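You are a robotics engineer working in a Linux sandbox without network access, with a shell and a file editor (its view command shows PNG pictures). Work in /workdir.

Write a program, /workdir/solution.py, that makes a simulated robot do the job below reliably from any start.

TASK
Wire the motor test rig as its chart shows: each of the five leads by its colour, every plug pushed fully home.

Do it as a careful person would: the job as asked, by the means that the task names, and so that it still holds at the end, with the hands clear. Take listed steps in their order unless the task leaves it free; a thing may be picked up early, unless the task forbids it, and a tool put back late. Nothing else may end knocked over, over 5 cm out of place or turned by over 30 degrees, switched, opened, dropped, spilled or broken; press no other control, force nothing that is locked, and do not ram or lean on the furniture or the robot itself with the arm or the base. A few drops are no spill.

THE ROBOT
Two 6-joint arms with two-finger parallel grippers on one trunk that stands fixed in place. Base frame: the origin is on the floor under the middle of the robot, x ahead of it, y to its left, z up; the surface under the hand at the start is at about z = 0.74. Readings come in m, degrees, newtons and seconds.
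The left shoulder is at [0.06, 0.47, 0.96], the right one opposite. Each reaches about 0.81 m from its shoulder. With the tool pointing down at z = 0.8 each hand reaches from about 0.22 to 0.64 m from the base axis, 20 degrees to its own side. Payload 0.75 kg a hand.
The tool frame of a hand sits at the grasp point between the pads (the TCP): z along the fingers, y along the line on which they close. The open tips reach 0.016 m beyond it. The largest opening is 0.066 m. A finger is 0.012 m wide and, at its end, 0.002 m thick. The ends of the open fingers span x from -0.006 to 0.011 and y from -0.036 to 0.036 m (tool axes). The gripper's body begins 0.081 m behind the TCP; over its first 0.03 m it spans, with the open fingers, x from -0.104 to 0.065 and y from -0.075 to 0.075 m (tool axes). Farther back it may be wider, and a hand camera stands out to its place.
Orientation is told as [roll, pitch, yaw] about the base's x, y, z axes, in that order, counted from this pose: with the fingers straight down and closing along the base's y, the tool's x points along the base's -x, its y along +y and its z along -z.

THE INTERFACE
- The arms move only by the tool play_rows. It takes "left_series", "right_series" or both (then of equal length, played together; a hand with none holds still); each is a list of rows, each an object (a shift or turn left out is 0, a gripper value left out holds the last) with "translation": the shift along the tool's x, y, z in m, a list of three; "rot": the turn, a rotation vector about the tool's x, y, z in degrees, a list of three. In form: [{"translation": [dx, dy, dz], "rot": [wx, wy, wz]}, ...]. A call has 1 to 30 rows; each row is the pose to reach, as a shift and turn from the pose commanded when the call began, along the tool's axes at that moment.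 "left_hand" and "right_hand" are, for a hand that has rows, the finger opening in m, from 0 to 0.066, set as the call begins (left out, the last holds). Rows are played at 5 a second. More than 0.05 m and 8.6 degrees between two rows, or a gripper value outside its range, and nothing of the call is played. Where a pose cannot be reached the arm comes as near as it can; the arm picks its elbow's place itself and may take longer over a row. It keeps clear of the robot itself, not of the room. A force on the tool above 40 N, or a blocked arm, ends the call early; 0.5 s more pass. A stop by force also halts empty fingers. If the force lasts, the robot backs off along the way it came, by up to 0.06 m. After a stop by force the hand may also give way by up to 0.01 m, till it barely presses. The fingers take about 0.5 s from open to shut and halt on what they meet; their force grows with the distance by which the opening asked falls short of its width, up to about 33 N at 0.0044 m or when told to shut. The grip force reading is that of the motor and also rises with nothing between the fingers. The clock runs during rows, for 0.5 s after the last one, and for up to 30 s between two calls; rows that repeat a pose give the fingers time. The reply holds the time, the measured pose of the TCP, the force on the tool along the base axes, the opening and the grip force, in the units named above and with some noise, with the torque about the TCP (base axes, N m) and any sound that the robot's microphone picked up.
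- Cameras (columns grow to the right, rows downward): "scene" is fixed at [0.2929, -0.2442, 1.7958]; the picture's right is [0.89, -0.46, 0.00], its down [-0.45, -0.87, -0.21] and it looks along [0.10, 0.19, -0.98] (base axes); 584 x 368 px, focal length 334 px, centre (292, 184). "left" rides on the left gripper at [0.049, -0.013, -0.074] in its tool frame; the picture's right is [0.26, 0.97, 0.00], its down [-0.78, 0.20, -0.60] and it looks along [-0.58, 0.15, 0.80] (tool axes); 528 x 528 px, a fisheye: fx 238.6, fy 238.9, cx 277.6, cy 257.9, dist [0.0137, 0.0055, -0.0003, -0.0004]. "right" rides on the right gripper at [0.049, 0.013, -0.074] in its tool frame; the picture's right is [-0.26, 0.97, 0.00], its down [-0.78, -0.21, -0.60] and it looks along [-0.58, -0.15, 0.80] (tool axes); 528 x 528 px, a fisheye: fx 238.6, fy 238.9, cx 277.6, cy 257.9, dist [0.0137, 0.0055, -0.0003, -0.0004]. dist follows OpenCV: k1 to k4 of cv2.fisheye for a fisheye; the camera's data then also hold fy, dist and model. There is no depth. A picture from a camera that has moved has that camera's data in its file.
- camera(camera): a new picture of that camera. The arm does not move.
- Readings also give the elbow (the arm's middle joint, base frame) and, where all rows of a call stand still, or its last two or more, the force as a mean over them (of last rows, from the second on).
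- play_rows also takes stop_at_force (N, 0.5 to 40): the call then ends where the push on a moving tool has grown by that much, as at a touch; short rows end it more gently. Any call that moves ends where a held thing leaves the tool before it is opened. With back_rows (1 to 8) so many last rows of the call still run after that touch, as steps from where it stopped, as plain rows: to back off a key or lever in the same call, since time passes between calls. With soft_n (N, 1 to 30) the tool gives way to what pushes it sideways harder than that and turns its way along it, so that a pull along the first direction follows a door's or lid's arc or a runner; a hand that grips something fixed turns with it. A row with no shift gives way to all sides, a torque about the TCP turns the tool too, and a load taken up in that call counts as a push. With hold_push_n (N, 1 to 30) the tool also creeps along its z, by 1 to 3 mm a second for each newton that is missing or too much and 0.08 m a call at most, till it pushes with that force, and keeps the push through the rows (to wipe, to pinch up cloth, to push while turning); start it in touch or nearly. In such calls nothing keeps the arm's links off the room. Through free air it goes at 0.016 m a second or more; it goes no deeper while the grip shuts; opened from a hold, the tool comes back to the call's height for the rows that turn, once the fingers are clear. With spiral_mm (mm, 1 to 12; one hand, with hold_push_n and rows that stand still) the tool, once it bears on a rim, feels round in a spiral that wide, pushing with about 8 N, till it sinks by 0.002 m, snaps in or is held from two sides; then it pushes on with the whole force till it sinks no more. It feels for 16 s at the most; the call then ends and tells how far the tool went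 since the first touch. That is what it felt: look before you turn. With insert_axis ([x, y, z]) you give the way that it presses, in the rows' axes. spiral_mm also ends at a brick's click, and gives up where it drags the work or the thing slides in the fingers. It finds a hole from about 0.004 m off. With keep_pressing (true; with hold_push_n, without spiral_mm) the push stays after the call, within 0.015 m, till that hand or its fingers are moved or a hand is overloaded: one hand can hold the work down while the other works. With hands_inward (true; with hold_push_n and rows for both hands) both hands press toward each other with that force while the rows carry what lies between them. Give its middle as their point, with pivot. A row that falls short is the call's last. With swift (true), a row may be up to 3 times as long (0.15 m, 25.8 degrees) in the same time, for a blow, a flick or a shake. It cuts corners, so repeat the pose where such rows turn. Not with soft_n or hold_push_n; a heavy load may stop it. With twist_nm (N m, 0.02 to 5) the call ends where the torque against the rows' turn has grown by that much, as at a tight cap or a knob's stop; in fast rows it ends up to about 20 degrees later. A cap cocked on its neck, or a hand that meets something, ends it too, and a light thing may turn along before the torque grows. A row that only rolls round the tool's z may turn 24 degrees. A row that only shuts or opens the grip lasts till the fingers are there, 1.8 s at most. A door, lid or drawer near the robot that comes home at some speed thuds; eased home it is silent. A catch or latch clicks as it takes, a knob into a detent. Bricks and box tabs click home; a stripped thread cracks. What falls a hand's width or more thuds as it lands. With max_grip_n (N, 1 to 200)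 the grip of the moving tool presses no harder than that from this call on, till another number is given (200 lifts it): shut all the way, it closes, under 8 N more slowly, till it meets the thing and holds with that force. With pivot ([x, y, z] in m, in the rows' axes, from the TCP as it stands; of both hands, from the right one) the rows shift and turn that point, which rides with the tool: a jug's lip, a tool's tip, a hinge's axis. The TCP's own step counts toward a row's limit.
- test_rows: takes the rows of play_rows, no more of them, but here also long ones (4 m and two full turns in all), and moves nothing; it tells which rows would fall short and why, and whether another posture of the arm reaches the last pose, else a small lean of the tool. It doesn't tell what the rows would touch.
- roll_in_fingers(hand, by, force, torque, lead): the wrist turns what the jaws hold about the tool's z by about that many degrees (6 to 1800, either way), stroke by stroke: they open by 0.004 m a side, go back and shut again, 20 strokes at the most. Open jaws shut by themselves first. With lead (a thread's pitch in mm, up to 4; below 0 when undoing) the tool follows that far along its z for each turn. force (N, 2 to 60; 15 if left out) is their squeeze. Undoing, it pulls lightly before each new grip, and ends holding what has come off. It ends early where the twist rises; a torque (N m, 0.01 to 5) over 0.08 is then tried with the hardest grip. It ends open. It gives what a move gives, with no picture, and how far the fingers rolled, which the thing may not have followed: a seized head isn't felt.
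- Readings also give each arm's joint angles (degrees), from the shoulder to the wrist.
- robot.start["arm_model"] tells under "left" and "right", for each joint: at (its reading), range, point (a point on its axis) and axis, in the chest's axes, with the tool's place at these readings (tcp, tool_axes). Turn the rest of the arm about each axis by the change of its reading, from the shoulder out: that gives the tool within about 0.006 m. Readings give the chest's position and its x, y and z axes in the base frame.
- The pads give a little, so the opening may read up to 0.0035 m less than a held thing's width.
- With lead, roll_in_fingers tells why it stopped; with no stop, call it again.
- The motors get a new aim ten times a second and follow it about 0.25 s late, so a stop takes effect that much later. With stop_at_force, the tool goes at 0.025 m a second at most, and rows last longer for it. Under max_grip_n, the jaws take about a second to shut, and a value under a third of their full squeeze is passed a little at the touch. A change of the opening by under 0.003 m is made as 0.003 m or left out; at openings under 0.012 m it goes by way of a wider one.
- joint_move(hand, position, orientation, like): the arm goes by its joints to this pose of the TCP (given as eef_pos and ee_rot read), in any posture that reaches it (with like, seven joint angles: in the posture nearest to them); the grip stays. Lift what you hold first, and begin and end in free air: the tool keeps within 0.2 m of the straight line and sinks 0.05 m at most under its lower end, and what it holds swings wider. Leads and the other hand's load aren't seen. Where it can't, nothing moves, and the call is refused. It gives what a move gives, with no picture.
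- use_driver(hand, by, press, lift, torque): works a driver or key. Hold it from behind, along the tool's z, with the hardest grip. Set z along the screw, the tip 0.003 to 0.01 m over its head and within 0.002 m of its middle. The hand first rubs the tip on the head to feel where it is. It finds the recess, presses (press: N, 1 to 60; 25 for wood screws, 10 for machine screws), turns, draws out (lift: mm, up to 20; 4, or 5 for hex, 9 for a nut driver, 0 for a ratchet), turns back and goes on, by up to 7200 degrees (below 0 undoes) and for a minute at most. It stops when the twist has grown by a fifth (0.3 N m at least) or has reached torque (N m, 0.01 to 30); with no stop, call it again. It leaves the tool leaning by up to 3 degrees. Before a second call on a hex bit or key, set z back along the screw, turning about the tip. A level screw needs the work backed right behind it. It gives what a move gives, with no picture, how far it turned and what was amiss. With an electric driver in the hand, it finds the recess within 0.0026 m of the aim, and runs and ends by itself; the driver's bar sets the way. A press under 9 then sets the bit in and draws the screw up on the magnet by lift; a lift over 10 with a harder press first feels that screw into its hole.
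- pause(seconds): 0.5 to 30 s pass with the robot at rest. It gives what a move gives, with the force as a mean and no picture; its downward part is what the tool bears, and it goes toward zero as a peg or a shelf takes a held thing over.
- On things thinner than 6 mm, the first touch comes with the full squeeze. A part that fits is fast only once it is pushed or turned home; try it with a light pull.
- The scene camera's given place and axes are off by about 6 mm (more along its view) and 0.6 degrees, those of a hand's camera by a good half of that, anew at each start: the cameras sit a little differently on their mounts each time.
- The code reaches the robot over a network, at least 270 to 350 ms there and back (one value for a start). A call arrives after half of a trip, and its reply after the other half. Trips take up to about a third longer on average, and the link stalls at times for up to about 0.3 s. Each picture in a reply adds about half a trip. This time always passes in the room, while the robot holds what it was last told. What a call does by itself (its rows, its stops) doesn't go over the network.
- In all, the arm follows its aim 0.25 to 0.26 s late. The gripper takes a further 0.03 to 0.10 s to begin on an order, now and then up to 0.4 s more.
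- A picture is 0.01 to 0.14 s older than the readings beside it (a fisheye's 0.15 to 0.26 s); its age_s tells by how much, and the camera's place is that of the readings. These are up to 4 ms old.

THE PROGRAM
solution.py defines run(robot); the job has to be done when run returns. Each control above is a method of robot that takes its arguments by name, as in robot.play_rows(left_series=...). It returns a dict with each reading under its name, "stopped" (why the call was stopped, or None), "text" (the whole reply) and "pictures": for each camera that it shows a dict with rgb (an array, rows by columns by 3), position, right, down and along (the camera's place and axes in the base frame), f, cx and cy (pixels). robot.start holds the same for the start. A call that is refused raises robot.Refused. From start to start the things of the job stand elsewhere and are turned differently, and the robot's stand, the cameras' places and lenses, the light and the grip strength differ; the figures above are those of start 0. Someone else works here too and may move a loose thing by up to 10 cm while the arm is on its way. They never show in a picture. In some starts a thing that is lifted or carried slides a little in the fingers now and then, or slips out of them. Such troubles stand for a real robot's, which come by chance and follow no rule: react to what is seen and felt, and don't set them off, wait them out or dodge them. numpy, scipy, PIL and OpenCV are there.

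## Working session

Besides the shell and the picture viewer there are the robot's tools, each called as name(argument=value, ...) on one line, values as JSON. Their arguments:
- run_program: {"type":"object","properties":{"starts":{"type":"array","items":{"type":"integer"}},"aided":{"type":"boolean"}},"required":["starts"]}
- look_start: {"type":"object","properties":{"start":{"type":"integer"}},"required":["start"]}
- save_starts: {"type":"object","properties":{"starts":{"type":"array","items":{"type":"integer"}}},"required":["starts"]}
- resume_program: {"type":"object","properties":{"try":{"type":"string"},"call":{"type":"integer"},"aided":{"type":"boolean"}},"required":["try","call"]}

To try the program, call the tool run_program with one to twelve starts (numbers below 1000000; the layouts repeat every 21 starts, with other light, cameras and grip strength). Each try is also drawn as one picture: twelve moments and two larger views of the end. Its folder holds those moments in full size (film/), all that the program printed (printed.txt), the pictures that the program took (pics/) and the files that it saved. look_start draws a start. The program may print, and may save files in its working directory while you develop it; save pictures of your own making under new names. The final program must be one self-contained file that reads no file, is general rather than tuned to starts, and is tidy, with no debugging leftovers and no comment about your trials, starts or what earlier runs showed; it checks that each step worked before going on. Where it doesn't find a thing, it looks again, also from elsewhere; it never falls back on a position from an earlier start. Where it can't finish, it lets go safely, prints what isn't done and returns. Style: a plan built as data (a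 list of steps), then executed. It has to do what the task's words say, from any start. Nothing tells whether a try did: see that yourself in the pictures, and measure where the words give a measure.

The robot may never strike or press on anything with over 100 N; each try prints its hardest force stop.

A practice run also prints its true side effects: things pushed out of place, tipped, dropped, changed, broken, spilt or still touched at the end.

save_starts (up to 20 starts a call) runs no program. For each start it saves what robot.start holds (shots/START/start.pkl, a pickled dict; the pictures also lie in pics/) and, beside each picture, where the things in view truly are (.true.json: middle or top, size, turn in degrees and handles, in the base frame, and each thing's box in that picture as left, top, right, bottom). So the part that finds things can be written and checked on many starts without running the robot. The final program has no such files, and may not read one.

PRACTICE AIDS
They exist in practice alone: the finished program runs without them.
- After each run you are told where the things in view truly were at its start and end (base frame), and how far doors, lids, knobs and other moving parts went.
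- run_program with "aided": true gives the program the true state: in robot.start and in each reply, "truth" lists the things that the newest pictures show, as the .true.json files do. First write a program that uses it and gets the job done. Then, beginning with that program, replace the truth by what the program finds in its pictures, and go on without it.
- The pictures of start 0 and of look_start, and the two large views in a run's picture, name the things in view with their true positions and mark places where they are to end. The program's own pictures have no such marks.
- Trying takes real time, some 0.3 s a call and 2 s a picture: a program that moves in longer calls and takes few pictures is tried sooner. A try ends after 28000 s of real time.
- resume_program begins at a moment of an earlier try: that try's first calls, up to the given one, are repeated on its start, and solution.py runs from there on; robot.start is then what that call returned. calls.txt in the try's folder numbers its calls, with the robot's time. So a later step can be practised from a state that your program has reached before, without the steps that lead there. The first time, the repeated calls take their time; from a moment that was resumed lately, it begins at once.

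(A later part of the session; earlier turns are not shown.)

```bash
cd /workdir; cat dev/parts/20_kinematics.py dev/parts/30_calibration.py
```

```text
# ---------------------------------------------------------------- the arms' kinematics

DOWN = np.diag([-1.0, 1.0, -1.0])
UPPER_ARM, FOREARM, HAND_LENGTH = np.array([0.0595, 0, 0.3]), 0.3, 0.1997
STIFFNESS = np.array([60, 190, 200, 34, 90, 6.0])
JOINT_RANGE = np.radians([[-170, 170], [-100, 67], [5, 172], [-165, 165], [0, 122], [-168, 168]])


def tool_axes(yaw, tilt, roll=0.0):
    """Fingers leaning forward by tilt, rolled about the forward line, which heads along yaw (radians)."""
    return about_z(yaw) @ about_x(roll) @ about_y(-tilt) @ DOWN


def shoulder_of(hand):
    return np.array([0.06, 0.47 * SIDE[hand], 0.96])


def linkage(hand, q):
    """The tool's pose in the base frame, and a point on each joint's axis and its direction."""
    sign, shoulder = -SIDE[hand], shoulder_of(hand)
    waist = about_z(sign * q[0])
    elbow = shoulder + waist @ about_y(q[1]) @ UPPER_ARM
    forearm = waist @ about_y(q[1] + q[2]) @ about_z(sign * q[3])
    wrist = elbow + FOREARM * forearm[:, 2]
    R = forearm @ about_y(q[4]) @ about_z(sign * q[5])
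    points = np.array([shoulder, shoulder, elbow, wrist, wrist, wrist])
    axes = np.array([[0, 0, sign], waist[:, 1], waist[:, 1], sign * forearm[:, 2], forearm[:, 1], sign * R[:, 2]])
    return Pose(wrist + HAND_LENGTH * R[:, 2], R), points, axes


def forward(hand, q):
    return linkage(hand, q)[0]


def jacobian(hand, q):
    pose, points, axes = linkage(hand, q)
    return np.vstack([np.cross(axes, pose.p - points).T, axes.T])


def gravity_load(hand, q):
    """Roughly the torque (N m) that the arm's weight puts on each joint."""
    pose, points, axes = linkage(hand, q)
    weights = (((points[1] + points[2]) / 2, 7.8, 2), ((points[2] + points[3]) / 2, 6.9, 3),
               (pose.apply([-0.01, 0, -0.11]), 7.8, 6))
    load = np.zeros(6)
    for centre, weight, joints in weights:
        lever = centre - points[:joints]
        load[:joints] += weight * (axes[:joints, 1] * lever[:, 0] - axes[:joints, 0] * lever[:, 1])
    return load


def wrist_of(hand, q):
    """The wrist's centre, from the shoulder."""
    return linkage(hand, q)[1][3] - shoulder_of(hand)


def reach_for(hand, wrist):
    """The first three joint angles that put the wrist there, elbow up; stretched if it is too far."""
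    upper = np.linalg.norm(UPPER_ARM)
    span = np.clip(np.linalg.norm(wrist), 0.05, upper + FOREARM - 1e-6)
    azimuth, lean = np.arctan2(wrist[1], wrist[0]), np.arctan2(np.hypot(wrist[0], wrist[1]), wrist[2])
    first = lean - np.arccos((upper ** 2 + span ** 2 - FOREARM ** 2) / (2 * upper * span))
    first -= np.arctan2(UPPER_ARM[0], UPPER_ARM[2])
    second = lean + np.arccos((FOREARM ** 2 + span ** 2 - upper ** 2) / (2 * FOREARM * span))
    return np.array([-SIDE[hand] * azimuth, first, second - first])


def inverse(hand, pose):
    """Joint angles for a tool pose in the base frame."""
    sign, arm = -SIDE[hand], reach_for(hand, pose.p - HAND_LENGTH * pose.R[:, 2] - shoulder_of(hand))
    M = (about_z(sign * arm[0]) @ about_y(arm[1] + arm[2])).T @ pose.R
    return np.r_[arm, sign * np.arctan2(M[1, 2], M[0, 2]), np.arccos(np.clip(M[2, 2], -1, 1)),
                 sign * np.arctan2(M[2, 1], -M[2, 0])]


def within_range(q):
    return bool(np.all((q > JOINT_RANGE[:, 0]) & (q < JOINT_RANGE[:, 1])))


def read_pose(reply, hand):
    angles = Rotation.from_euler("xyz", reply[hand + "_ee_rot"], degrees=True)
    return Pose(reply[hand + "_eef_pos"], angles.as_matrix() @ DOWN)


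# ---------------------------------------------------------------- seeing the rig and the fingers

RADIAL = np.array([about_x(k * np.pi / 10)[:, 1] for k in range(20)])


def rig_outline():
    """The rims of the sockets and the borders of the framed face plates."""
    parts = [([SOCKET_X, y, SOCKET_Z] + SOCKET_RADIUS * RADIAL, RADIAL) for y in SOCKET_Y]
    for left, right in FRAMED_PLATES:
        for z, up in zip(PLATE_Z, (1, -1)):
            parts.append((np.linspace([0, left - 0.006, z], [0, right + 0.006, z], 24), np.tile([0, 0, up], (24, 1))))
        for y, inward in ((left, -1), (right, 1)):
            parts.append((np.linspace([0, y, 0.01], [0, y, 0.064], 9), np.tile([0, inward, 0], (9, 1))))
    points, lighter = (np.vstack(column).astype(float) for column in zip(*parts))
    return Outline(points, np.cross(lighter, [1, 0, 0]), lighter)


RIG_OUTLINE = rig_outline()


def plate_image(view):
    """Light where the grey plates are; sockets of any colour, frames and the mat are darker."""
    return gaussian_filter(view.rgb.min(2).astype(np.float32), 0.6)


def find_discs(view, depth):
    """Dark discs on the upright plane x = depth: their (y, z) on it and their pixels."""
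    cell = 0.0015
    z, y = np.meshgrid(SOCKET_Z + np.arange(0.09, -0.09, -cell), np.arange(0.55, -0.55, -cell), indexing="ij")
    pixels = view.project(np.stack([np.full_like(z, depth), y, z], -1))
    image = np.log(sample(plate_image(view), pixels) + 8)

    def mean_over(mask):
        return cv2.filter2D(image, -1, (mask / mask.sum()).astype(np.float32))

    score = np.zeros_like(image)
    for radius in (0.0088, 0.0107, 0.013):
        half = int(1.45 * radius / cell) + 1
        dy, dx = np.mgrid[-half:half + 1, -half:half + 1]
        distance, angle = np.hypot(dx, dy) * cell / radius, np.arctan2(dy, dx)
        disc, ring = (distance > 0.3) & (distance < 0.85), (distance > 1.1) & (distance < 1.45)
        whole = mean_over(disc)
        sectors = [np.cos(angle - k * np.pi / 4) > 0.92 for k in range(8)]
        steps = [mean_over(ring & s) - np.maximum(mean_over(disc & s), whole) for s in sectors]
        score = np.maximum(score, np.min(steps, 0))
    score = cv2.GaussianBlur(score, (0, 0), 1)
    peaks = (score == cv2.dilate(score, np.ones((13, 13)))) & (score > 0.2)
    return np.stack([y[peaks], z[peaks]], 1), pixels[peaks]


def match_sockets(view, depth, window):
    """Ways to lay the row's pattern over the discs: a score and {socket: pixel} for each."""
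    places, pixels = find_discs(view, depth)
    rgb = cv2.blur(view.rgb, (5, 5)).astype(float)[pixels[:, 1].astype(int), pixels[:, 0].astype(int)]
    red = rgb[:, 0] > 1.5 * rgb[:, 1] + 5
    rows = []
    for a, b in np.argwhere(places[:, None, 0] - places[None, :, 0] > 0.03):
        span = places[b] - places[a]
        if abs(span[1]) > 0.15 * abs(span[0]) + 0.002:
            continue
        scale = span[0] / (SOCKET_Y[None] - SOCKET_Y[:, None] + 1e-9)
        for i, j in np.argwhere((scale > 0.82) & (scale < 1.22) & (abs(places[a, 0] - SOCKET_Y) < window)[:, None]):
            row = places[a] + span * ((SOCKET_Y - SOCKET_Y[i]) / (SOCKET_Y[j] - SOCKET_Y[i]))[:, None]
            gaps = np.linalg.norm(row[:, None] - places[None], axis=2)
            nearest, fit = gaps.argmin(1), np.clip(1 - (gaps.min(1) / 0.008) ** 2, 0, 1)
            score = fit @ np.where(red[nearest], np.where(np.arange(13) == RED_SOCKET, 3, -2), 1)
            rows.append((score, {k: pixels[nearest[k]] for k in np.flatnonzero(fit)}))
    return rows


def distinct_rows(rows):
    """The best few rows, without those that mostly repeat a better one."""
    kept = []
    for score, row in sorted(rows, key=lambda row: -row[0])[:200]:
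        repeats = (np.mean([k in other and np.linalg.norm(row[k] - other[k]) < 6 for k in row]) for other in kept)
        if score > 2.3 and max(repeats, default=0) < 0.7:
            kept.append(row)
    return kept[:10]


def shows_red_socket(view):
    pixels = view.project([SOCKET_X, SOCKET_Y[RED_SOCKET], SOCKET_Z] + 0.7 * SOCKET_RADIUS * RADIAL)
    red, green, _ = sample(view.rgb, pixels[None])[0].T.astype(float)
    return np.mean(red > 1.4 * green + 5) > 0.4


def locate_by_rig(view, tool, covariance):
    """Refine a hand's pose from its picture of the rig: the pose and the picture's information, or None."""
    mount, prior, image = tool.inverse() @ view.pose, np.linalg.inv(covariance), plate_image(view)
    doubt = np.sqrt(np.trace(covariance[:3, :3]))

    def moved(step):
        return view.at(tool.nudged(step) @ mount)

    def by_sockets(row):
        centres, step = np.array([[SOCKET_X, SOCKET_Y[k], SOCKET_Z] for k in row]), np.zeros(6)
        for scale in (30, 6, 1.5):
            step = robust_fit(lambda x: (moved(x).project(centres) - list(row.values())).ravel(), step, 0, prior, scale)[0]
        return step

    def by_edges(step, reaches):
        """How many edge points agree in the end, less those that don't, then the step and its information."""
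        def misses(x):
            return ((moved(x).project(RIG_OUTLINE.points[found]) - pixels[found]) * normals[found]).sum(1)

        for reach in reaches:
            found, pixels, normals = find_edges(moved(step), image, RIG_OUTLINE, reach)
            step, information, left_over = robust_fit(misses, step, 0, prior, 0.2 * reach)
        support = np.sum(np.where(np.abs(left_over) < 0.7, 1, -1))
        return support, robust_fit(misses, step, step, 0.02 * prior, 0.4, rounds=3)[0], information

    if doubt > 0.004:
        depths = (-0.04, 0, 0.04) if doubt > 0.03 else (0,)
        rows = distinct_rows([row for depth in depths for row in match_sockets(view, depth, 0.02 + 3 * doubt)])
        fits = sorted((by_edges(by_sockets(row), (4, 4, 3, 2, 2)) for row in rows), key=lambda fit: -fit[0])
    else:
        fits = [by_edges(np.zeros(6), (3, 2, 2))]
    if not fits or fits[0][0] < 20:
        return None
    support, step, information = fits[0]
    rivalled = any(other[0] > 0.8 * support and np.linalg.norm(other[1][:3] - step[:3]) > 0.01 for other in fits[1:])
    if rivalled or (doubt > 0.05 and not shows_red_socket(moved(step))):
        return None
    return tool.nudged(step), 0.4 * information


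# The edges round a fingertip in the tool frame: start, end, the way out of the finger, points to try.
FINGER_EDGES = (((0.0096, 0.0016, 0.016), (0.0158, 0.0145, -0.014), (1, 0.5, 0), 16),
                ((0.0096, 0, 0.016), (-0.0007, 0, 0.016), (0, -1, 0.3), 6),
                ((-0.0007, 0, 0.016), (-0.0036, 0, -0.014), (-0.3, -1, 0), 16))


def finger_outline(opening):
    parts = []
    for mirror in np.array([[1, -1, 1], [1, 1, 1]]):
        for start, end, lighter, count in FINGER_EDGES:
            along = np.subtract(end, start)
            points = start + along * np.linspace(0.15, 0.85, count)[:, None] + [0, opening / 2, 0]
            parts.append([v * mirror for v in (points, np.tile(along, (count, 1)), np.tile(lighter, (count, 1)))])
    return Outline(*(np.vstack(column).astype(float) for column in zip(*parts)))


def fit_mount(views, mount, opening):
    """Where the camera truly sits on its hand, from the outline of the open fingers; None if unclear."""
    image = gaussian_filter(np.max([v.rgb[..., 1] for v in views], 0).astype(np.float32), 0.6)
    flattened = np.maximum(image, 0.3 * np.median(image[100:250, 150:400]))
    outline, prior = finger_outline(opening), np.diag(np.r_[[0.005] * 3, [0.003] * 3] ** -2.0)

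    def moved(step):
        return views[0].at(mount.nudged(step))

    def contrast(step, width=0.0014):
        light, dark = (moved(step).project(outline.points + s * width * unit(outline.lighter)) for s in (1, -1))
        return np.log(sample(flattened, light[None]) / sample(flattened, dark[None])).clip(-0.4, 0.4).mean()

    def refined(step):
        for reach in (6, 4, 2):
            found, pixels, normals = find_edges(moved(step), image, outline, reach)
            step = robust_fit(lambda x: ((moved(x).project(outline.points) - pixels) * normals).sum(1)[found],
                              step, 0, prior, 0.2 * reach)[0]
        return step

    grid = np.mgrid[-0.012:0.0121:0.002, -0.012:0.0121:0.002, -0.015:0.0151:0.003].reshape(3, -1).T
    likely = sorted((np.r_[mount.R @ shift, 0, 0, 0] for shift in grid), key=contrast)[-8:]
    best = max(map(refined, likely), key=contrast)
    return mount.nudged(best) if contrast(best) > 0.32 else None


class Calibration:
    """Turns joint readings into true tool poses in the rig's frame, and learns from each sight of the rig.

    Unknowns: the rig's place and heading; for each arm its joint offsets, the joints' give under
    the arm's weight, and a small shift and turn of the tool.
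    """
    RIG_GUESS = np.array([0.53, 0.0, 0.74, 0.0])
    SPREAD = np.r_[0.04, 0.08, 0.004, 0.02,
                   np.tile(np.r_[0.012, 0.015, 0.02, 0.035, 0.035, 0.035, 0, 0.0015, 0.002, 0.012, 0.006, 0.004,
                                 [0.0025] * 3, [0.008] * 3], 2)] + 1e-9
    USUAL_LOAD = np.array([0, 5.5, 2.9, 0, 0, 0])
    UNMODELLED = np.diag(np.r_[[0.0006] * 3, [0.003] * 3] ** 2)

    def __init__(self):
        self.values = np.zeros(len(self.SPREAD))
        self.covariance = np.diag(self.SPREAD ** 2)
        self.sightings = []
        self.local = dict.fromkeys(HANDS)

    @staticmethod
    def block(hand):
        return slice(4, 22) if hand == "left" else slice(22, 40)

    def base(self):
        """The robot's base frame, as seen from the rig."""
        place = self.RIG_GUESS + self.values[:4]
        return Pose(place[:3], about_z(place[3])).inverse()

    def modelled(self, hand, q):
        own, load = self.values[self.block(hand)], gravity_load(hand, q) - self.USUAL_LOAD
        return self.base() @ forward(hand, q + own[:6] + own[6:12] * load) @ Pose(own[12:15], turn(own[15:18]))

    def sensitivity(self, hand, q):
        pose, both = self.modelled(hand, q), np.kron(np.eye(2), self.base().R)
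        joints = both @ jacobian(hand, q)
        result = np.zeros((6, len(self.values)))
        result[:3, :3] = -self.base().R
        result[:, 3] = -np.r_[-pose.p[1], pose.p[0], 0, 0, 0, 1]
        result[:, self.block(hand)] = np.hstack([joints, joints * (gravity_load(hand, q) - self.USUAL_LOAD),
                                                 np.kron(np.eye(2), pose.R)])
        return result

    def pose(self, hand, q):
        pose = self.modelled(hand, q)
        if self.local[hand] is None:
            return pose
        seen_at, correction = self.local[hand]
        return pose.nudged(correction * np.exp(-np.sum((q - seen_at) ** 2) / 0.5))

    def joints(self, hand, pose):
        """The readings at which the tool truly stands at this pose."""
        aim = pose
        for _ in range(3):
            q = inverse(hand, self.base().inverse() @ aim)
            aim = aim.nudged(self.pose(hand, q).step_to(pose).clip(-0.1, 0.1))
        return inverse(hand, self.base().inverse() @ aim)

    def doubt(self, hand, q):
        sensitivity = self.sensitivity(hand, q)
        return sensitivity @ self.covariance @ sensitivity.T + 2 * self.UNMODELLED

    def learn(self, hand, q, pose, information):
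        weight = np.linalg.solve(np.eye(6) + information @ self.UNMODELLED, information)
        self.sightings.append((hand, q, pose, weight))
        for _ in range(3 if len(self.sightings) < 8 else 1):
            total, pull = np.diag(self.SPREAD ** -2.0), -self.values / self.SPREAD ** 2
            for seen_hand, seen_q, seen_pose, seen_weight in self.sightings:
                miss = self.modelled(seen_hand, seen_q).step_to(seen_pose)
                sensitivity = self.sensitivity(seen_hand, seen_q)
                trust = 1 if seen_pose is pose else 1 / (1 + miss @ seen_weight @ miss / 30)
                total = total + trust * sensitivity.T @ seen_weight @ sensitivity
                pull = pull + trust * sensitivity.T @ seen_weight @ miss
            self.covariance = np.linalg.inv(total)
            self.values = self.values + self.covariance @ pull
        self.local[hand] = q, self.UNMODELLED @ weight @ self.modelled(hand, q).step_to(pose)
```

```bash
cd /workdir; cat dev/parts/40_arm.py dev/logger.py
```

```text
# ---------------------------------------------------------------- moving an arm

class Setback(Exception):
    """A step didn't work out this time."""


class Halted(Setback):
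    """A move was refused, or ended before its last row."""


# Corners of the gripper in the tool frame, and the rig's tiers, the chart and a shelf as boxes in the rig's frame.
GRIPPER = np.array([[x, side * y, z] for side in (1, -1) for x, y, z in (
    (-0.104, 0.028, -0.081), (-0.104, 0.028, -0.14), (-0.06, 0.028, -0.081), (-0.035, 0.075, -0.081),
    (0.045, 0.075, -0.081), (0.068, 0.03, -0.068), (0.085, 0.03, -0.11), (0.022, 0.045, -0.035),
    (-0.005, 0.025, -0.03), (-0.008, 0.04, -0.06))])
OBSTACLES = np.array([[[-1, -1, -1], [1, 1, 0]], [[0, -0.335, 0], [1, 0.335, 0.078]], [[0.045, -0.335, 0], [1, 0.335, 0.14]],
                      [[0.15, -1, 0], [1, 1, 1]], [[-0.02, -1, 0.3], [1, -0.2, 1]]])
TRAVEL_HEIGHT = 0.1
WAIST_TORQUE = 7.0  # N m; under more the soft waist trails so far that the arm counts as blocked


def clearance(tool):
    points = tool.apply(GRIPPER)[:, None]
    return np.maximum(OBSTACLES[:, 0] - points, points - OBSTACLES[:, 1]).max(2).min()


class Arm:
    """One arm, moved by true tool poses in the rig's frame, with its sag and friction made up for."""

    def __init__(self, robot, hand, calibration):
        self.robot, self.hand, self.calibration = robot, hand, calibration
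        self.load = None  # the plug in the fingers, with its pose in the tool frame
        self.snapped = False
        self.note(robot.start)
        self.given_mount = read_pose(robot.start, hand).inverse() @ View(robot.start["pictures"][hand]).pose
        self.mount = self.given_mount
        self.lag_error = np.zeros((2, 6))
        self.command, self.in_step = self.q, False

    def note(self, reply):
        self.q = inverse(self.hand, read_pose(reply, self.hand))
        self.opening = reply[self.hand + "_opening"]
        self.snapped |= "snap" in reply["text"]

    def call(self, control, **arguments):
        try:
            reply = control(**arguments)
        except self.robot.Refused as refusal:
            raise Halted(f"refused: {refusal}") from refusal
        self.note(reply)
        if reply["stopped"]:
            self.command, self.in_step = self.q - self.lags(self.q).mean(0), False
            raise Halted(reply["stopped"])

    @property
    def pose(self):
        return self.calibration.pose(self.hand, self.q)

    def joints(self, pose):
        return self.calibration.joints(self.hand, pose)

    def lags(self, q):
        """By how much each joint rests beyond its command after turning up (row 0) or down (row 1)."""
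        shoulder = 0.2 + 0.26 * gravity_load(self.hand, q)[1]
        usual = [[-0.12, 0.25, -0.05, -0.2, -0.22, -0.2], [0.2, shoulder, 0.8, 0.35, 0.32, 0.2]]
        return np.radians(usual) + self.lag_error

    def jump(self, pose):
        """Go by the robot's own joint move, after which the commanded pose is known exactly."""
        q = self.joints(pose)
        command = q - self.lags(q).mean(0)
        aim = forward(self.hand, command)
        angles = Rotation.from_matrix(aim.R @ DOWN).as_euler("xyz", degrees=True)
        self.call(self.robot.joint_move, hand=self.hand, position=aim.p.tolist(), orientation=angles.tolist(),
                  like=np.insert(np.degrees(command), 2, 0).tolist())
        self.command, self.in_step = command, True

    def play(self, commands, opening=None):
        """Play joint commands as rows; long steps between them are split."""
        series, last = [], self.command
        for command in commands:
            step = forward(self.hand, last).step_to(forward(self.hand, command))
            parts = 1 + int(max(np.linalg.norm(step[:3]) / 0.043, np.linalg.norm(step[3:]) / 0.13))
            series += list(np.linspace(last, command, parts + 1)[1:])
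            last = command
        fingers = {} if opening is None else {self.hand + "_hand": opening}
        for first in range(0, len(series), 30):
            here, batch = forward(self.hand, self.command).inverse(), series[first:first + 30]
            steps = [here @ forward(self.hand, command) for command in batch]
            rows = [{"translation": s.p.tolist(), "rot": np.degrees(turn_of(s.R)).tolist()} for s in steps]
            self.call(self.robot.play_rows, **{self.hand + "_series": rows}, **fingers)
            self.command = batch[-1]

    def follow(self, path, opening=None):
        """Lead the joints through these readings."""
        start, lag, last, commands = self.q, self.q - self.command, self.q, []
        heading = np.zeros(6)
        for q in path:
            moving = np.abs(q - last) > np.radians(0.03)
            heading, last = np.where(moving, np.sign(q - last), heading), np.where(moving, q, last)
            up, down = self.lags(q)
            commands.append(q - np.where(heading > 0, up, np.where(heading < 0, down, lag)))
        self.play(commands + commands[-1:], opening)
        return start, heading

    def strain(self, pose):
        """How awkward a pose is for this arm: 0 is easy, infinity out of reach or too near something."""
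        if clearance(pose) < 0.004:
            return np.inf
        q = self.joints(pose)
        span, bend = np.linalg.norm(wrist_of(self.hand, q)), np.degrees(q[4])
        if span > 0.587 or bend < 11 or not within_range(q):
            return np.inf
        return (max(span - 0.55, 0) / 0.025) ** 2 + (max(24 - bend, 0) / 9) ** 2

    def line(self, start, goal, stride):
        step = start.step_to(goal)
        count = 1 + int(max(np.linalg.norm(step[:3]) / stride, np.linalg.norm(step[3:]) / (5 * stride)))
        return [self.joints(start.nudged(step * k / count)) for k in range(1, count + 1)]

    def transit(self, start, goal):
        """The wrist goes straight and turns joint by joint; the path arches if the hand would dip."""
        first, last = self.joints(start), self.joints(goal)
        count = 2 + int(max(np.linalg.norm(goal.p - start.p) / 0.028, np.abs(last - first).max() / 0.11))
        eased = (1 - np.cos(np.linspace(0, np.pi, count + 1)[1:])) / 2
        near, far = wrist_of(self.hand, first), wrist_of(self.hand, last)
        room, height = min(0.02, clearance(start), clearance(goal)), min(start.p[2], goal.p[2], TRAVEL_HEIGHT)
        for arch in (0, 0.015, 0.03, 0.05, 0.08):
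            bulge = np.array([-0.7 * arch, 0, arch])
            path = [np.r_[reach_for(self.hand, near + t * (far - near) + np.sin(np.pi * t) * bulge),
                          (first + t * (last - first))[3:]] for t in eased]
            poses = [self.calibration.pose(self.hand, q) for q in path]
            if all(clearance(pose) > room - 0.002 and pose.p[2] > height - 0.008 for pose in poses):
                break
        return path

    def travel(self, pose, opening=None):
        """Go up, across over the plugs and leads, and down to a pose."""
        if not self.in_step:
            self.glide(self.pose.shifted([0, 0, max(TRAVEL_HEIGHT + 0.02 - self.pose.p[2], 0)]), 0.02)
            self.jump(self.pose.shifted([-0.01, 0, 0.01]))
        here = self.pose
        start, goal = (end.shifted([0, 0, max(TRAVEL_HEIGHT - end.p[2], 0)]) for end in (here, pose))
        self.follow(self.line(here, start, 0.02) + self.transit(start, goal) + self.line(goal, pose, 0.012), opening)

    def glide(self, pose, stride=0.008, opening=None):
        """Go to a pose on a straight line, and learn how the joints lag."""
        start, heading = self.follow(self.line(self.pose, pose, stride), opening)
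        surprise = (self.q - self.command - self.lags(self.q)).clip(-0.006, 0.006)
        moved = (self.q - start) * heading > np.radians(0.15)
        self.lag_error += 0.5 * surprise * np.array([moved & (heading > 0), moved & (heading < 0)])
        self.lag_error = self.lag_error.clip(-0.02, 0.02)

    def press(self, pose, point, force, rows=3):
        """Aim at a pose with the joints wound up so that a point of the tool pushes along +x with this force.

        What the waist can't bear is pushed along the arm instead, and so partly sideways.
        """
        q = self.joints(pose)
        tool, push = forward(self.hand, q), self.calibration.base().R.T @ [force, 0, 0]
        lever = tool.apply(point) - shoulder_of(self.hand)
        torque = np.cross(lever, push)[2]
        push[1] += (np.clip(torque, -WAIST_TORQUE, WAIST_TORQUE) - torque) / lever[0]
        wrench = np.r_[push, np.cross(tool.R @ point, push)]
        up, down = self.lags(q)
        lag = np.where(self.joints(pose.shifted([0.002, 0, 0])) > q, up, down) if force else (up + down) / 2
        command = q - lag + jacobian(self.hand, q).T @ wrench / STIFFNESS
        self.play([*np.linspace(self.command, command, rows + 1)[1:], command])

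    def grip(self, opening):
        self.play([self.command] * 3, opening)

    def photograph(self):
        """A picture, and the joint readings at which it was taken."""
        view = View(self.robot.camera(camera=self.hand)["pictures"][self.hand])
        self.q = inverse(self.hand, view.pose @ self.given_mount.inverse())
        return view, self.q

    def look(self):
        """Take a picture, calibrate on the rig if it shows, and return the view in the rig's frame."""
        view, q = self.photograph()
        self.sight(view, q)
        return view.at(self.pose @ self.mount)

    def sight(self, view, q):
        tool = self.calibration.modelled(self.hand, q)
        located = locate_by_rig(view.at(tool @ self.mount), tool, self.calibration.doubt(self.hand, q))
        if located:
            self.calibration.learn(self.hand, q, *located)
        return located is not None



# ---- development logger
import pickle as _pk, time as _time, sys as _sys, traceback as _tb
_L = open('log.txt', 'w'); _S = dict(n=0, truth=None, clock=0, job=None, looks=[], pic=None, last=None); _CAP = 520
np.set_printoptions(precision=1, suppress=True, linewidth=200)
def _log(*a): print(f"{_S['n']:3d} {_S['clock']:5.0f}", *a, file=_L, flush=True)
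def _pp(P): return f"{P.p*1000} y{np.degrees(heading(P)):.0f} p{np.degrees(np.arcsin(P.R[2,0])):.1f} r{np.degrees(np.arcsin(P.R[2,1])):.0f}"
class _Cap(Exception): pass
class _Spy:
    def __init__(s, r): s.r = r; s.start = r.start; s.Refused = r.Refused
    def __getattr__(s, k):
        def f(**kw):
            if _S['n'] >= _CAP: raise _Cap()
            r = getattr(s.r, k)(**kw); _S['n'] += 1; _S['clock'] = r.get('clock', _S['clock']); _S['last'] = r
            if 'truth' in r: _S['truth'] = r['truth']
            ex = [l for l in r['text'].split('\n') if not l.startswith(('left', 'right', 'chest', 'clock', 'head', 'taken', 'stops so'))]
            if ex: _log('      !!', ex)
            return r
        return f
def _wrap(owner, name, after, before=None):
    old = owner[name] if isinstance(owner, dict) else getattr(owner, name)
    def new(*a, **k):
        if before: before(*a, **k)
        r = old(*a, **k)
        if after: after(r, *a, **k)
        return r
    if isinstance(owner, dict): owner[name] = new
    else: setattr(owner, name, new)
def _err(arm, pose):
    e = pose.step_to(arm.pose); F = np.array(_S['last'].get(arm.hand + '_mean force', _S['last'][arm.hand + '_contact_force']))
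    return f"err {e[:3]*1000} {np.degrees(e[3:])} dq {' '.join('%.2f' % v for v in np.degrees(arm.q-arm.command))} F {F}"
def _looked(v, arm):
    _S['looks'].append(dict(n=_S['n'], hand=arm.hand, pic={k: x for k, x in v.picture.items() if k != 'rgb'}, jpg=cv2.imencode('.png', v.rgb)[1], p=v.pose.p, R=v.pose.R, tp=arm.pose.p, tR=arm.pose.R, q=arm.q,
                            truth=_S['truth'], rig=arm.calibration.values[:4] + Calibration.RIG_GUESS, opening=arm.opening))
    t = [t for t in _S['truth'] or [] if 'plug' in t['name']]
    if t:
        t = min(t, key=lambda t: np.linalg.norm(arm.calibration.base().apply(t['centre']) - arm.pose.p))
        _log('      true', t['name'][:6], arm.calibration.base().apply(t['centre']) * 1000, t['centre'], t['yaw'] - 90, t['tilt'])
_wrap(Arm, 'look', _looked)
def _sight_before(arm, v, q): _S['before'] = arm.calibration.pose(arm.hand, q)
def _sight_after(r, arm, v, q):
    e = _S['before'].step_to(arm.calibration.pose(arm.hand, q)); _log('    sight', arm.hand, r, e[:3] * 1000, np.degrees(e[3:]))
_wrap(Arm, 'sight', _sight_after, _sight_before)
_wrap(Arm, 'travel', lambda r, a, p, *x, **k: _log('  travel', a.hand, p.p * 1000, _err(a, p)))
_wrap(Arm, 'jump', lambda r, a, p, *x, **k: _log('  jump', a.hand, p.p * 1000, _err(a, p)))
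_wrap(Arm, 'glide', lambda r, a, p, *x, **k: _log('  glide', p.p * 1000, _err(a, p)))
_wrap(Arm, 'press', lambda r, a, p, pt, f, **k: _log('  press', f, 'x', round(p.apply(pt)[0] * 1000, 1), 'tip', a.pose.apply(pt) * 1000, _err(a, p)))
_wrap(Arm, 'grip', lambda r, a, o, **k: _log('  grip', o, a.opening, a.pose.p * 1000))
_wrap(Job, 'look', lambda r, j, a, **k: r[2] and _log('    saw', *[f"{s.colour} {(s.pose.p[:2]*1000).round()} {np.degrees(heading(s.pose)):.0f} {s.score:.2f};" for s in r[2]]))
_wrap(Job, 'plug_in', None, lambda j, s: _log('PLUG_IN', WIRING[s], s))
_wrap(Job, 'search', None, lambda j, s: _log('SEARCH', WIRING[s], s))
_wrap(Job, 'reseat', None, lambda j, s, w: _log('RESEAT', WIRING[s], s))
_wrap(Job, 'pick', lambda r, j, a, *x, **k: _log(' picked', r and _pp(Pose([0, 0, 0], DOWN) @ a.load.pose)), lambda j, a, c, p, t, **k: _log(' pick', a.hand, WIRING[c], _pp(p), 'tilt', round(np.degrees(t))))
_wrap(Job, 'pinch', lambda r, j, a, p, g: (_log('  pinch', r, _pp(p), np.array(g[1:]) * 1000), _S['looks'][-1].update(plug=(p.p, p.R))))
_wrap(Job, 'lay_down', None, lambda j, a, s: _log(' lay_down', _pp(s)))
_wrap(Job, 'probe', lambda r, j, a, s, roll, h: _log(' probe', r, h * 1000, a.hand, WIRING[s]))
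_wrap(Job, 'insert', lambda r, *a: _log(' inserted'), lambda j, a, s: _log(' insert', s, 'y', SOCKET_Y[s], 'roll', np.degrees(j.best_roll(a, s, a.load.pose)[1]).round()))
_wrap(Job, 'recover', None, lambda j: _log('RECOVER', repr(_sys.exception())))
_wrap(globals(), 'fit_mount', lambda r, v, m, o: _log('mount', r and m.step_to(r) * 1000))
_wrap(globals(), 'pin_depth', lambda r, v, c, s: _log('    depth', s, r and round(r * 1000, 1)))
def _held_after(r, v, c, g, o):
    d = g.inverse() @ r[0]; _log('    held', _pp(d), 'tip', (d.apply([PIN_TIP, 0, 0]) - [PIN_TIP, 0, 0]) * 1000, round(r[1], 2), o)
    _S['looks'][-1].update(colour=c, anchor=(g.p, g.R), held=(r[0].p, r[0].R))
_wrap(globals(), 'fit_held_plug', _held_after)
_run = run
def run(robot):
    t = _time.time()
    try: _run(_Spy(robot))
    except _Cap: print('CAPPED')
    finally:
        _log('real', round(_time.time() - t), 'cpu', round(_time.process_time())); _pk.dump(_S['looks'], open('looks.pkl', 'wb'))
```

```bash
cd /workdir; cat dev/parts/50_job.py
```

```text
# ---------------------------------------------------------------- grips

FINGERTIP = np.array([[0.0096, 0, 0.016], [-0.0007, 0, 0.016]])
TIP = np.array([PIN_TIP, 0, 0])
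TILTS, ROLLS = np.radians([30, 25, 35, 20, 40, 45, 15, 50]), np.radians([0, 6, 12, 18, 24, -6, -12])
GRIPPED = (0.0095, 0.0122)

# ahead: of the body's middle; raised: the fingertips' height over the plug's underside.
Grip = namedtuple("Grip", "tilt ahead raised opening", defaults=(-0.002, 0.0008, 0.026))
Load = namedtuple("Load", "colour pose")
Way = namedtuple("Way", "cost hand tilt")


def tool_on(plug, grip):
    """The tool's pose for this grip on a plug."""
    R = tool_axes(heading(plug), grip.tilt + np.arcsin(plug.R[2, 0]))
    lowest = min(FINGERTIP @ R.T, key=lambda corner: corner[2])
    return Pose(plug.p + grip.ahead * plug.R[:, 0] + [0, 0, grip.raised - LYING_Z] - lowest, R)


def held_by(grip):
    """A plug's pose in the tool frame for this grip."""
    plug = lying(0, 0, 0)
    return tool_on(plug, grip).inverse() @ plug


def squared(held):
    """A held plug lies flat between the pads."""
    return Pose(held.p * [1, 0, 1], about_y(np.arctan2(-held.R[2, 0], held.R[0, 0])))


def crowding(view, colours, plug, grip):
    """The share of the fingers' way that other leads take up."""
    reach = grip.opening / 2 + 0.003
    along, out, side = np.meshgrid(np.linspace(-0.003, 0.005, 6), np.linspace(0.0075, reach, 9), [1, -1])
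    places = lying(*plug.p[:2], heading(plug)).apply(
        np.stack([along + grip.ahead, out * side, np.full_like(out, -0.003)], -1).reshape(-1, 3))
    pixels = view.project(places)
    own = cv2.convexHull(view.project(plug.apply(PLUG_BODY * [1.1, 1.15, 1.15])).astype(np.float32))
    beside = np.array([cv2.pointPolygonTest(own, (float(u), float(v)), False) < 0 for u, v in pixels])
    taken = sample(sum(colours.share[colour] for colour in CHART).astype(np.float32), pixels[None])[0]
    return float(np.mean(taken[beside])) if beside.any() else 0.0


# ---------------------------------------------------------------- the job

# Viewpoints of the left hand, mirrored for the right one: x, y, z, and yaw, tilt and roll in degrees.
CALIBRATION_VIEWS = ((-0.14, 0.14, 0.17, 0, 45, -15), (-0.12, 0.2, 0.15, -15, 30, 0), (-0.08, 0.12, 0.11, 10, 40, 0),
                     (-0.1, 0.25, 0.13, -25, 40, 10), (-0.16, 0.1, 0.12, 20, 50, 0), (-0.09, 0.18, 0.1, 0, 35, 0))
SURVEY_VIEWS = ((-0.15, 0.11, 0.15, 0, 13, 0), (-0.15, 0.3, 0.15, 0, 10, 0))
FURTHER_VIEWS = ((-0.07, 0.27, 0.12, 0, 12, 0), (-0.13, 0.42, 0.15, 20, 5, 0), (-0.24, 0.34, 0.15, 0, 5, 0),
                 (-0.24, 0.12, 0.15, 0, 8, 0), (-0.15, 0.03, 0.12, -20, 22, 0), (-0.07, 0.1, 0.12, 0, 22, 0))

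STANDOFF = 0.028
# The pin tries for the hole at these heights; each group starts with a new look at the plug.
PROBES = ((0, 0, 0.0011, -0.0011), (0, 0.002, -0.002, 0))
PUSHES = (12, 15, 18, 21)
DETOUR = 6  # what a direct way may cost above the best one before the plug is laid down nearer instead


class Job:
    """What is known of the rig and the leads, and the actions that the plan's steps name."""

    def __init__(self, robot):
        self.calibration = Calibration()
        self.arms = {hand: Arm(robot, hand, self.calibration) for hand in HANDS}
        self.loose = {colour: [] for colour in CHART}
        self.cluttered = np.zeros(MAT.shape[:2], bool)
        self.seated = set()     # sockets whose plugs have snapped home
        self.confirmed = set()  # those of them that have been seen in place since
        self.half_in = {}       # sockets whose plugs need another push, with the pin's depth
        self.tried = Counter()

    # ------------------------------------------------------------ looking

    def look(self, arm):
        """Take a picture and note the loose plugs in it."""
        view = arm.look()
        colours = Colours(view.rgb)
        leads, clear = leads_on_mat(view, colours)
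        self.cluttered[clear] = leads[clear]
        sightings = [s for s in find_plugs(view, colours) if not self.is_in_socket(view, s)]
        for colour, known in self.loose.items():
            known[:] = [s._replace(score=0.7 * s.score) if clear[mat_cell(s.pose)] else s for s in known]
        for sighting in sightings:
            self.forget(sighting.colour, sighting.pose)
            self.loose[sighting.colour].append(sighting)
        return view, colours, sightings

    def is_in_socket(self, view, sighting):
        ray = unit(sighting.pose.p - view.pose.p)
        return any(np.linalg.norm(np.cross(plug_at(socket, PIN_LENGTH).p - view.pose.p, ray)) < 0.012
                   for socket in self.seated | set(self.half_in) if WIRING[socket] == sighting.colour)

    def forget(self, colour, plug):
        self.loose[colour] = [s for s in self.loose[colour] if np.linalg.norm(s.pose.p - plug.p) > 0.015]

    @staticmethod
    def own_side(hand, x, y, z, yaw, tilt, roll):
        side = SIDE[hand]
        return Pose([x, y * side, z], tool_axes(*np.radians([yaw * side, tilt, roll * side])))

    def rest_pose(self, hand):
        return self.calibration.base() @ self.own_side(hand, 0.33, 0.35, 0.96, 0, 10, 0)

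    def take(self, hand):
        """This hand's arm, once the other one is out of its way."""
        for other in HANDS:
            if other != hand:
                self.park(other)
        return self.arms[hand]

    def ready(self, hand):
        self.arms[hand].jump(self.rest_pose(hand))

    def park(self, hand):
        arm, rest = self.arms[hand], self.rest_pose(hand)
        if np.linalg.norm(arm.pose.p - rest.p) > 0.04:
            arm.travel(rest)

    def calibrate(self, hand):
        """Find the camera's seat on the hand, then the rig, from as many viewpoints as it takes."""
        arm, pending, sighted, mount = self.take(hand), [], 0, None
        for viewpoint in CALIBRATION_VIEWS:
            pose = self.own_side(hand, *viewpoint)
            if arm.strain(pose) == np.inf:
                continue
            arm.travel(pose, opening=0.066)
            pending.append(arm.photograph())
            if mount is None and len(pending) > 1:
                mount = fit_mount([view for view, _ in pending], arm.given_mount, arm.opening)
            if mount is not None:
                arm.mount = mount
                sighted += sum(arm.sight(view, q) for view, q in pending)
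                pending = []
            if sighted >= 3:
                return
        raise Setback(f"the {hand} camera can't make out " + ("its fingers" if mount is None else "the rig"))

    def survey(self, hand, viewpoints=SURVEY_VIEWS, until=None):
        """Look over the mat, at most until a loose plug of a colour is known."""
        for viewpoint in viewpoints:
            pose = self.own_side(hand, *viewpoint)
            if not self.loose.get(until) and self.arms[hand].strain(pose) < np.inf:
                self.take(hand).travel(pose, opening=0.066)
                self.look(self.arms[hand])

    def search(self, socket):
        """Look from more and more places for a loose plug that belongs in this socket."""
        colour = WIRING[socket]
        for viewpoints in (SURVEY_VIEWS, FURTHER_VIEWS):
            for hand in sorted(HANDS, key=lambda hand: -SIDE[hand] * SOCKET_Y[socket]):
                self.survey(hand, viewpoints, until=colour)
        if not self.loose[colour]:
            raise Setback(f"no loose {colour} plug is in sight")

    # ------------------------------------------------------------ choosing

    def best_roll(self, arm, socket, held):
        """The roll about the pin with which an arm reaches a socket most easily: (cost, roll)."""
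        def cost(roll):
            poses = (plug_at(socket, depth, roll) @ held.inverse() for depth in (PIN_LENGTH, -STANDOFF))
            return max(arm.strain(pose) for pose in poses) + (roll / 0.3) ** 2

        return min((cost(roll), roll) for roll in -SIDE[arm.hand] * ROLLS)

    def ways_into(self, socket):
        """The hands and tilts that can put a plug into a socket, easiest first."""
        ways = []
        for hand, arm in self.arms.items():
            lever = abs(SOCKET_Y[socket] - self.calibration.base().apply(shoulder_of(hand))[1])
            for tilt in TILTS:
                cost = ((tilt - TILTS[0]) / 0.22) ** 2 + (max(lever - 0.44, 0) / 0.04) ** 2
                ways.append(Way(cost + self.best_roll(arm, socket, held_by(Grip(tilt)))[0], hand, tilt))
        if min(ways).cost == np.inf:
            raise Setback("the socket is out of reach")
        return sorted(way for way in ways if way.cost < min(ways).cost + DETOUR)

    def easiest_pick(self, plug, ways):
        """Of these ways the best one once picking this plug up is counted in."""
        def with_pick(way):
            arm, tool = self.arms[way.hand], tool_on(plug, Grip(way.tilt))
            return way._replace(cost=way.cost + max(arm.strain(tool), arm.strain(tool.shifted([0, 0, 0.05]))))

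        return min(map(with_pick, ways))

    def free_spot(self, arm, near_y, ways=None):
        """A clear place where an arm can lay its plug down and, if ways are given, one of them can take it up."""
        room = cv2.distanceTransform(np.uint8(~self.cluttered), cv2.DIST_L2, 5) * MAT_CELL
        grid = np.s_[50:-35:10, ::10]
        spots = MAT[grid].reshape(-1, 3)
        cost = np.hypot(spots[:, 0] + 0.13, spots[:, 1] - near_y) + 8 * np.maximum(0.035 - room[grid].ravel(), 0)
        for x, y, _ in spots[np.argsort(cost)]:
            for yaw in np.radians([0, -20, 20]):
                spot = lying(x, y, yaw)
                if arm.strain(spot @ arm.load.pose.inverse()) < 1.5 and (
                        ways is None or self.easiest_pick(spot, ways).cost < ways[0].cost + DETOUR / 2):
                    return spot
        raise Setback("there is no place to lay the plug down")

    def likely_plug(self, socket):
        """Of a lead's two loose plugs the left one goes to the left socket; None if none is known."""
        colour = WIRING[socket]
        free = [s for s in sorted(WIRING) if WIRING[s] == colour and s not in self.seated and s not in self.half_in]
        likely = sorted(self.loose[colour], key=lambda s: -s.score)[:len(free)]
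        likely.sort(key=lambda s: -s.pose.p[1])
        return likely[min(free.index(socket), len(likely) - 1)].pose if likely and socket in free else None

    # ------------------------------------------------------------ fetching a plug

    def plug_in(self, socket):
        """Bring a plug of the chart's colour to a socket, by way of the mat if one grip won't do."""
        self.tried[socket] += 1
        ways = self.ways_into(socket)
        if socket in self.half_in:
            return self.reseat(socket, ways[0])
        relays = [Way(((tilt - 0.3) / 0.4) ** 2, hand, tilt) for hand in HANDS for tilt in np.radians(range(-30, 61, 10))]
        for _ in range(8):
            if not self.loose[WIRING[socket]]:
                self.search(socket)
            plug = self.likely_plug(socket)
            way = self.easiest_pick(plug, ways)
            direct = way.cost < ways[0].cost + DETOUR
            if not direct:
                way = self.easiest_pick(plug, relays)
            if way.cost == np.inf:
                self.forget(WIRING[socket], plug)
                continue
            arm = self.take(way.hand)
            if not self.pick(arm, socket, plug, way.tilt):
                continue
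            if direct and self.best_roll(arm, socket, arm.load.pose)[0] < np.inf:
                return self.insert(arm, socket)
            self.lay_down(arm, self.free_spot(arm, SOCKET_Y[socket], ways))
        raise Setback("the plug couldn't be picked up")

    def pick(self, arm, socket, plug, tilt):
        """Take a plug off the mat; False if it isn't where it was or the grip fails."""
        colour = WIRING[socket]
        arm.travel(tool_on(plug, Grip(tilt)).shifted([0, 0, 0.05]), opening=0.044)
        self.forget(colour, plug)
        view, colours, sightings = self.look(arm)
        steps = [(plug.step_to(s.pose), s.pose) for s in sightings if s.colour == colour]
        plug = next((pose for step, pose in steps if np.linalg.norm(step[:2]) < 0.015 and abs(step[5]) < 0.25), None)
        if plug is None:
            return False
        grip = self.choose_grip(view, colours, socket, plug, tilt)
        arm.glide(tool_on(plug, grip).shifted([0, 0, 0.017]), opening=grip.opening)
        close = arm.look()
        plug, agreement = fit_plug([(view, colours), (close, Colours(close.rgb))], colour, plug, CLOSE_SPREAD)
        if agreement < 0.3 or not any(self.pinch(arm, plug, grip._replace(raised=z)) for z in (grip.raised, 0.005)):
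            self.tried[socket, grip] += 1
            arm.glide(arm.pose.shifted([0, 0, 0.03]))
            return False
        self.forget(colour, plug)
        arm.load = Load(colour, squared(arm.pose.inverse() @ plug))
        arm.glide(arm.pose.shifted([min(-0.005, -0.045 - plug.apply(TIP)[0]), 0, 0.03]), 0.01)
        return True

    def choose_grip(self, view, colours, socket, plug, tilt):
        """The grip that keeps the fingers best off other leads; a covered plug is first left for later."""
        grips = [Grip(tilt, ahead, opening=opening) for ahead in (-0.002, -0.005, 0.001, -0.008) for opening in (0.026, 0.02)]
        costs = [crowding(view, colours, plug, g) + 3 * abs(g.ahead + 0.002) + 2 * (0.026 - g.opening) for g in grips]
        if min(costs) > 0.2 and self.tried[socket] == 1:
            raise Setback("another lead lies in the way")
        return grips[np.argmin([cost + 0.15 * self.tried[socket, g] for cost, g in zip(costs, grips)])]

    def pinch(self, arm, plug, grip):
        """Lower the fingers round a plug and shut them; they open again unless they hold just the plug."""
        tool = tool_on(plug, grip)
        arm.glide(tool, 0.004)
        miss = arm.pose.p - tool.p
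        if miss[2] > 0.001 or np.linalg.norm(miss[:2]) > 0.0025:
            arm.glide(tool.shifted(-0.6 * miss.clip(-0.003, 0.003)), 0.002)
        if arm.pose.p[2] - tool.p[2] + grip.raised > LYING_Z + 0.0005:
            return False
        arm.grip(0)
        if GRIPPED[0] < arm.opening < GRIPPED[1]:
            return True
        arm.grip(grip.opening)
        return False

    def lay_down(self, arm, spot):
        tool = spot @ arm.load.pose.inverse()
        arm.travel(tool.shifted([0, 0, 0.012]))
        arm.glide(tool.shifted([0, 0, 0.0015]), 0.004)
        arm.grip(0.024)
        self.loose[arm.load.colour].append(Sighting(arm.load.colour, spot, 1))
        arm.load = None
        arm.glide(tool.shifted([0, 0, 0.05]), 0.012)

    # ------------------------------------------------------------ plugging it in

    @staticmethod
    def tool_at(arm, socket, depth, roll):
        return plug_at(socket, depth, roll) @ arm.load.pose.inverse()

    @staticmethod
    def depth_of(arm):
        return (arm.pose @ arm.load.pose).apply(TIP)[0] - SOCKET_X

    def insert(self, arm, socket):
        """Line the pin up with the socket, feel it in and push it home."""
        roll = self.best_roll(arm, socket, arm.load.pose)[1]
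        for move, heights in zip((arm.travel, arm.glide), PROBES):
            move(self.showing_pose(arm, socket, roll))
            self.check_load(arm)
            for height in heights:
                if self.probe(arm, socket, roll, height):
                    return self.push_home(arm, socket, roll)
        raise Setback("the pin doesn't find the hole")

    def showing_pose(self, arm, socket, roll):
        """Short of the socket, and so low that the camera sees the plug's nose against the plate under it."""
        tool = self.tool_at(arm, socket, -STANDOFF, roll)
        eye, nose = (tool @ arm.mount).p, plug_at(socket, -STANDOFF).apply([BODY_END, 0, LYING_Z])
        backdrop = nose[2] - nose[0] * (nose[2] - eye[2]) / (nose[0] - eye[0])
        return tool.shifted([0, 0, min(SOCKET_Z - SOCKET_RADIUS - 0.003 - backdrop, 0)])

    def check_load(self, arm):
        """See how the plug lies in the fingers now."""
        colour, before = arm.load
        held, agreement = fit_held_plug(arm.look().at(arm.mount), colour, before, arm.opening)
        if arm.opening < GRIPPED[0] or agreement < 0.3 or np.linalg.norm(before.step_to(held)[3:]) > 0.22:
            raise Setback("the plug has slipped in the fingers")
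        arm.load = Load(colour, held)

    def probe(self, arm, socket, roll, height):
        """Lead the pin gently to the hole; True if it goes in. A touch on the socket tells where the tip is."""
        for depth in (-0.008, -0.0025, 0.0035):
            arm.glide(self.tool_at(arm, socket, depth, roll).shifted([0, 0, height]), 0.004)
        touch = self.depth_of(arm)
        for force, least in ((3, -0.0005), (8, 0.0018)):
            if self.depth_of(arm) < least:
                break
            self.push(arm, socket, roll, force)
        if self.depth_of(arm) > 0.005:
            return True
        sight_line = unit(arm.load.pose.apply(TIP) - arm.mount.p)
        error = np.clip(-0.6 * touch / (arm.pose.R @ sight_line)[0], -0.002, 0.004)
        arm.load = arm.load._replace(pose=arm.load.pose.shifted(error * sight_line))
        return False

    def push(self, arm, socket, roll, force):
        depth = min(self.depth_of(arm) + 0.0025, PIN_LENGTH)
        arm.press(self.tool_at(arm, socket, depth, roll), arm.load.pose.apply(TIP), force)

    def push_home(self, arm, socket, roll):
        """Push harder and harder until the plug snaps in, let go of it and see that it stays."""
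        arm.snapped = False
        try:
            for force in PUSHES:
                if not arm.snapped:
                    self.push(arm, socket, roll, force)
            arm.press(self.tool_at(arm, socket, min(self.depth_of(arm), PIN_LENGTH), roll), arm.load.pose.p, 0, rows=4)
        except Halted:
            if not arm.snapped:
                raise
        if not arm.snapped:
            raise Setback("the plug didn't snap home")
        arm.grip(0.021)
        arm.load = None
        self.seated.add(socket)
        self.confirmed.clear()
        arm.glide(arm.pose.shifted(about_x(roll) @ [-0.012, 0, 0.03]))
        self.look(arm)

    def reseat(self, socket, way):
        """Grip a plug that sits partly in its socket and push it home."""
        arm, held = self.take(way.hand), held_by(Grip(way.tilt))
        roll = self.best_roll(arm, socket, held)[1]
        tool = plug_at(socket, self.half_in[socket], roll) @ held.inverse()
        arm.travel(tool.shifted(about_x(roll) @ [-0.008, 0, 0.025]), opening=0.026)
        arm.look()
        arm.glide(tool, 0.004)
        arm.grip(0)
        arm.load = Load(WIRING[socket], squared(arm.pose.inverse() @ plug_at(socket, self.half_in.pop(socket), roll)))
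        if arm.opening < GRIPPED[0]:
            raise Setback("there is no plug to grip")
        self.push_home(arm, socket, roll)

    def inspect(self, socket):
        """See what sits in a socket, from up to three viewpoints; its neighbours are checked on the way."""
        hand, depth = self.ways_into(socket)[0].hand, None
        for x, aside, z, tilt in ((-0.04, -0.02, 0.12, 35), (-0.04, 0.04, 0.11, 35), (-0.07, 0.01, 0.1, 45)):
            poses = [self.own_side(hand, x, SIDE[hand] * SOCKET_Y[socket] + aside, z, 0, tilt, -roll) for roll in (0, 12, 24)]
            pose = min(poses, key=self.arms[hand].strain)
            if socket in self.confirmed or self.arms[hand].strain(pose) == np.inf:
                continue
            self.take(hand).travel(pose, opening=0.066)
            view, colours, _ = self.look(self.arms[hand])
            depths = {s: pin_depth(view, colours, s) for s in WIRING if abs(SOCKET_Y[s] - pose.p[1]) < 0.11}
            self.confirmed |= {s for s in self.seated if (depths.get(s) or 0) > PIN_LENGTH - 0.0025}
            depth = depths[socket] or depth
        if socket not in self.confirmed:
            self.seated.discard(socket)
            if depth is not None:
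                self.half_in[socket] = min(depth, PIN_LENGTH)

    def recover(self):
        """Back away from the rig and lay down whatever is held."""
        for arm in self.arms.values():
            try:
                if arm.load and self.depth_of(arm) > -0.02:
                    arm.glide(arm.pose.shifted([-0.025 - self.depth_of(arm), 0, 0]), 0.004)
                if arm.load and arm.opening > 0.006:
                    self.lay_down(arm, self.free_spot(arm, arm.pose.p[1]))
                elif arm.opening < 0.016:
                    arm.load = None
                    arm.grip(0.026)
            except Setback as setback:
                print(f"the {arm.hand} hand couldn't free itself: {setback}")


# ---------------------------------------------------------------- the plan

Step = namedtuple("Step", "action subject tries", defaults=(3,))

PREPARATION = [Step("ready", "left"), Step("ready", "right"), Step("calibrate", "left"), Step("survey", "left"),
               Step("calibrate", "right"), Step("survey", "right")]
INSPECTION = [Step("inspect", socket) for socket in sorted(WIRING)]
FINISH = [Step("park", hand) for hand in HANDS]


def wiring_steps(job):
    """One step for each open socket; plugs that lie nearest to the rig go first, before leads hang over them."""
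    def distance(socket):
        plug = job.likely_plug(socket)
        return -plug.p[0] if plug else np.inf

    return [Step("plug_in", socket) for socket in sorted(set(WIRING) - job.seated, key=distance)]


def execute(job, plan):
    """Do the steps in turn; one that fails goes to the back while it has tries left. True if all worked."""
    queue, complete = deque(plan), True
    while queue:
        step = queue.popleft()
        try:
            getattr(job, step.action)(step.subject)
        except Setback as setback:
            print(f"{step.action} {step.subject}: {setback}")
            job.recover()
            if step.tries > 1:
                queue.append(step._replace(tries=step.tries - 1))
            else:
                complete = False
    return complete


def run(robot):
    job = Job(robot)
    if execute(job, PREPARATION):
        for _ in range(3):
            execute(job, wiring_steps(job) + INSPECTION)
            if job.confirmed == set(WIRING):
                break
    job.recover()
    execute(job, FINISH)
    missing = [f"{WIRING[socket]} in {SOCKETS[socket]}" for socket in sorted(set(WIRING) - job.confirmed)]
    print("Not done: " + ", ".join(missing) if missing else "All ten plugs are home.")
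```

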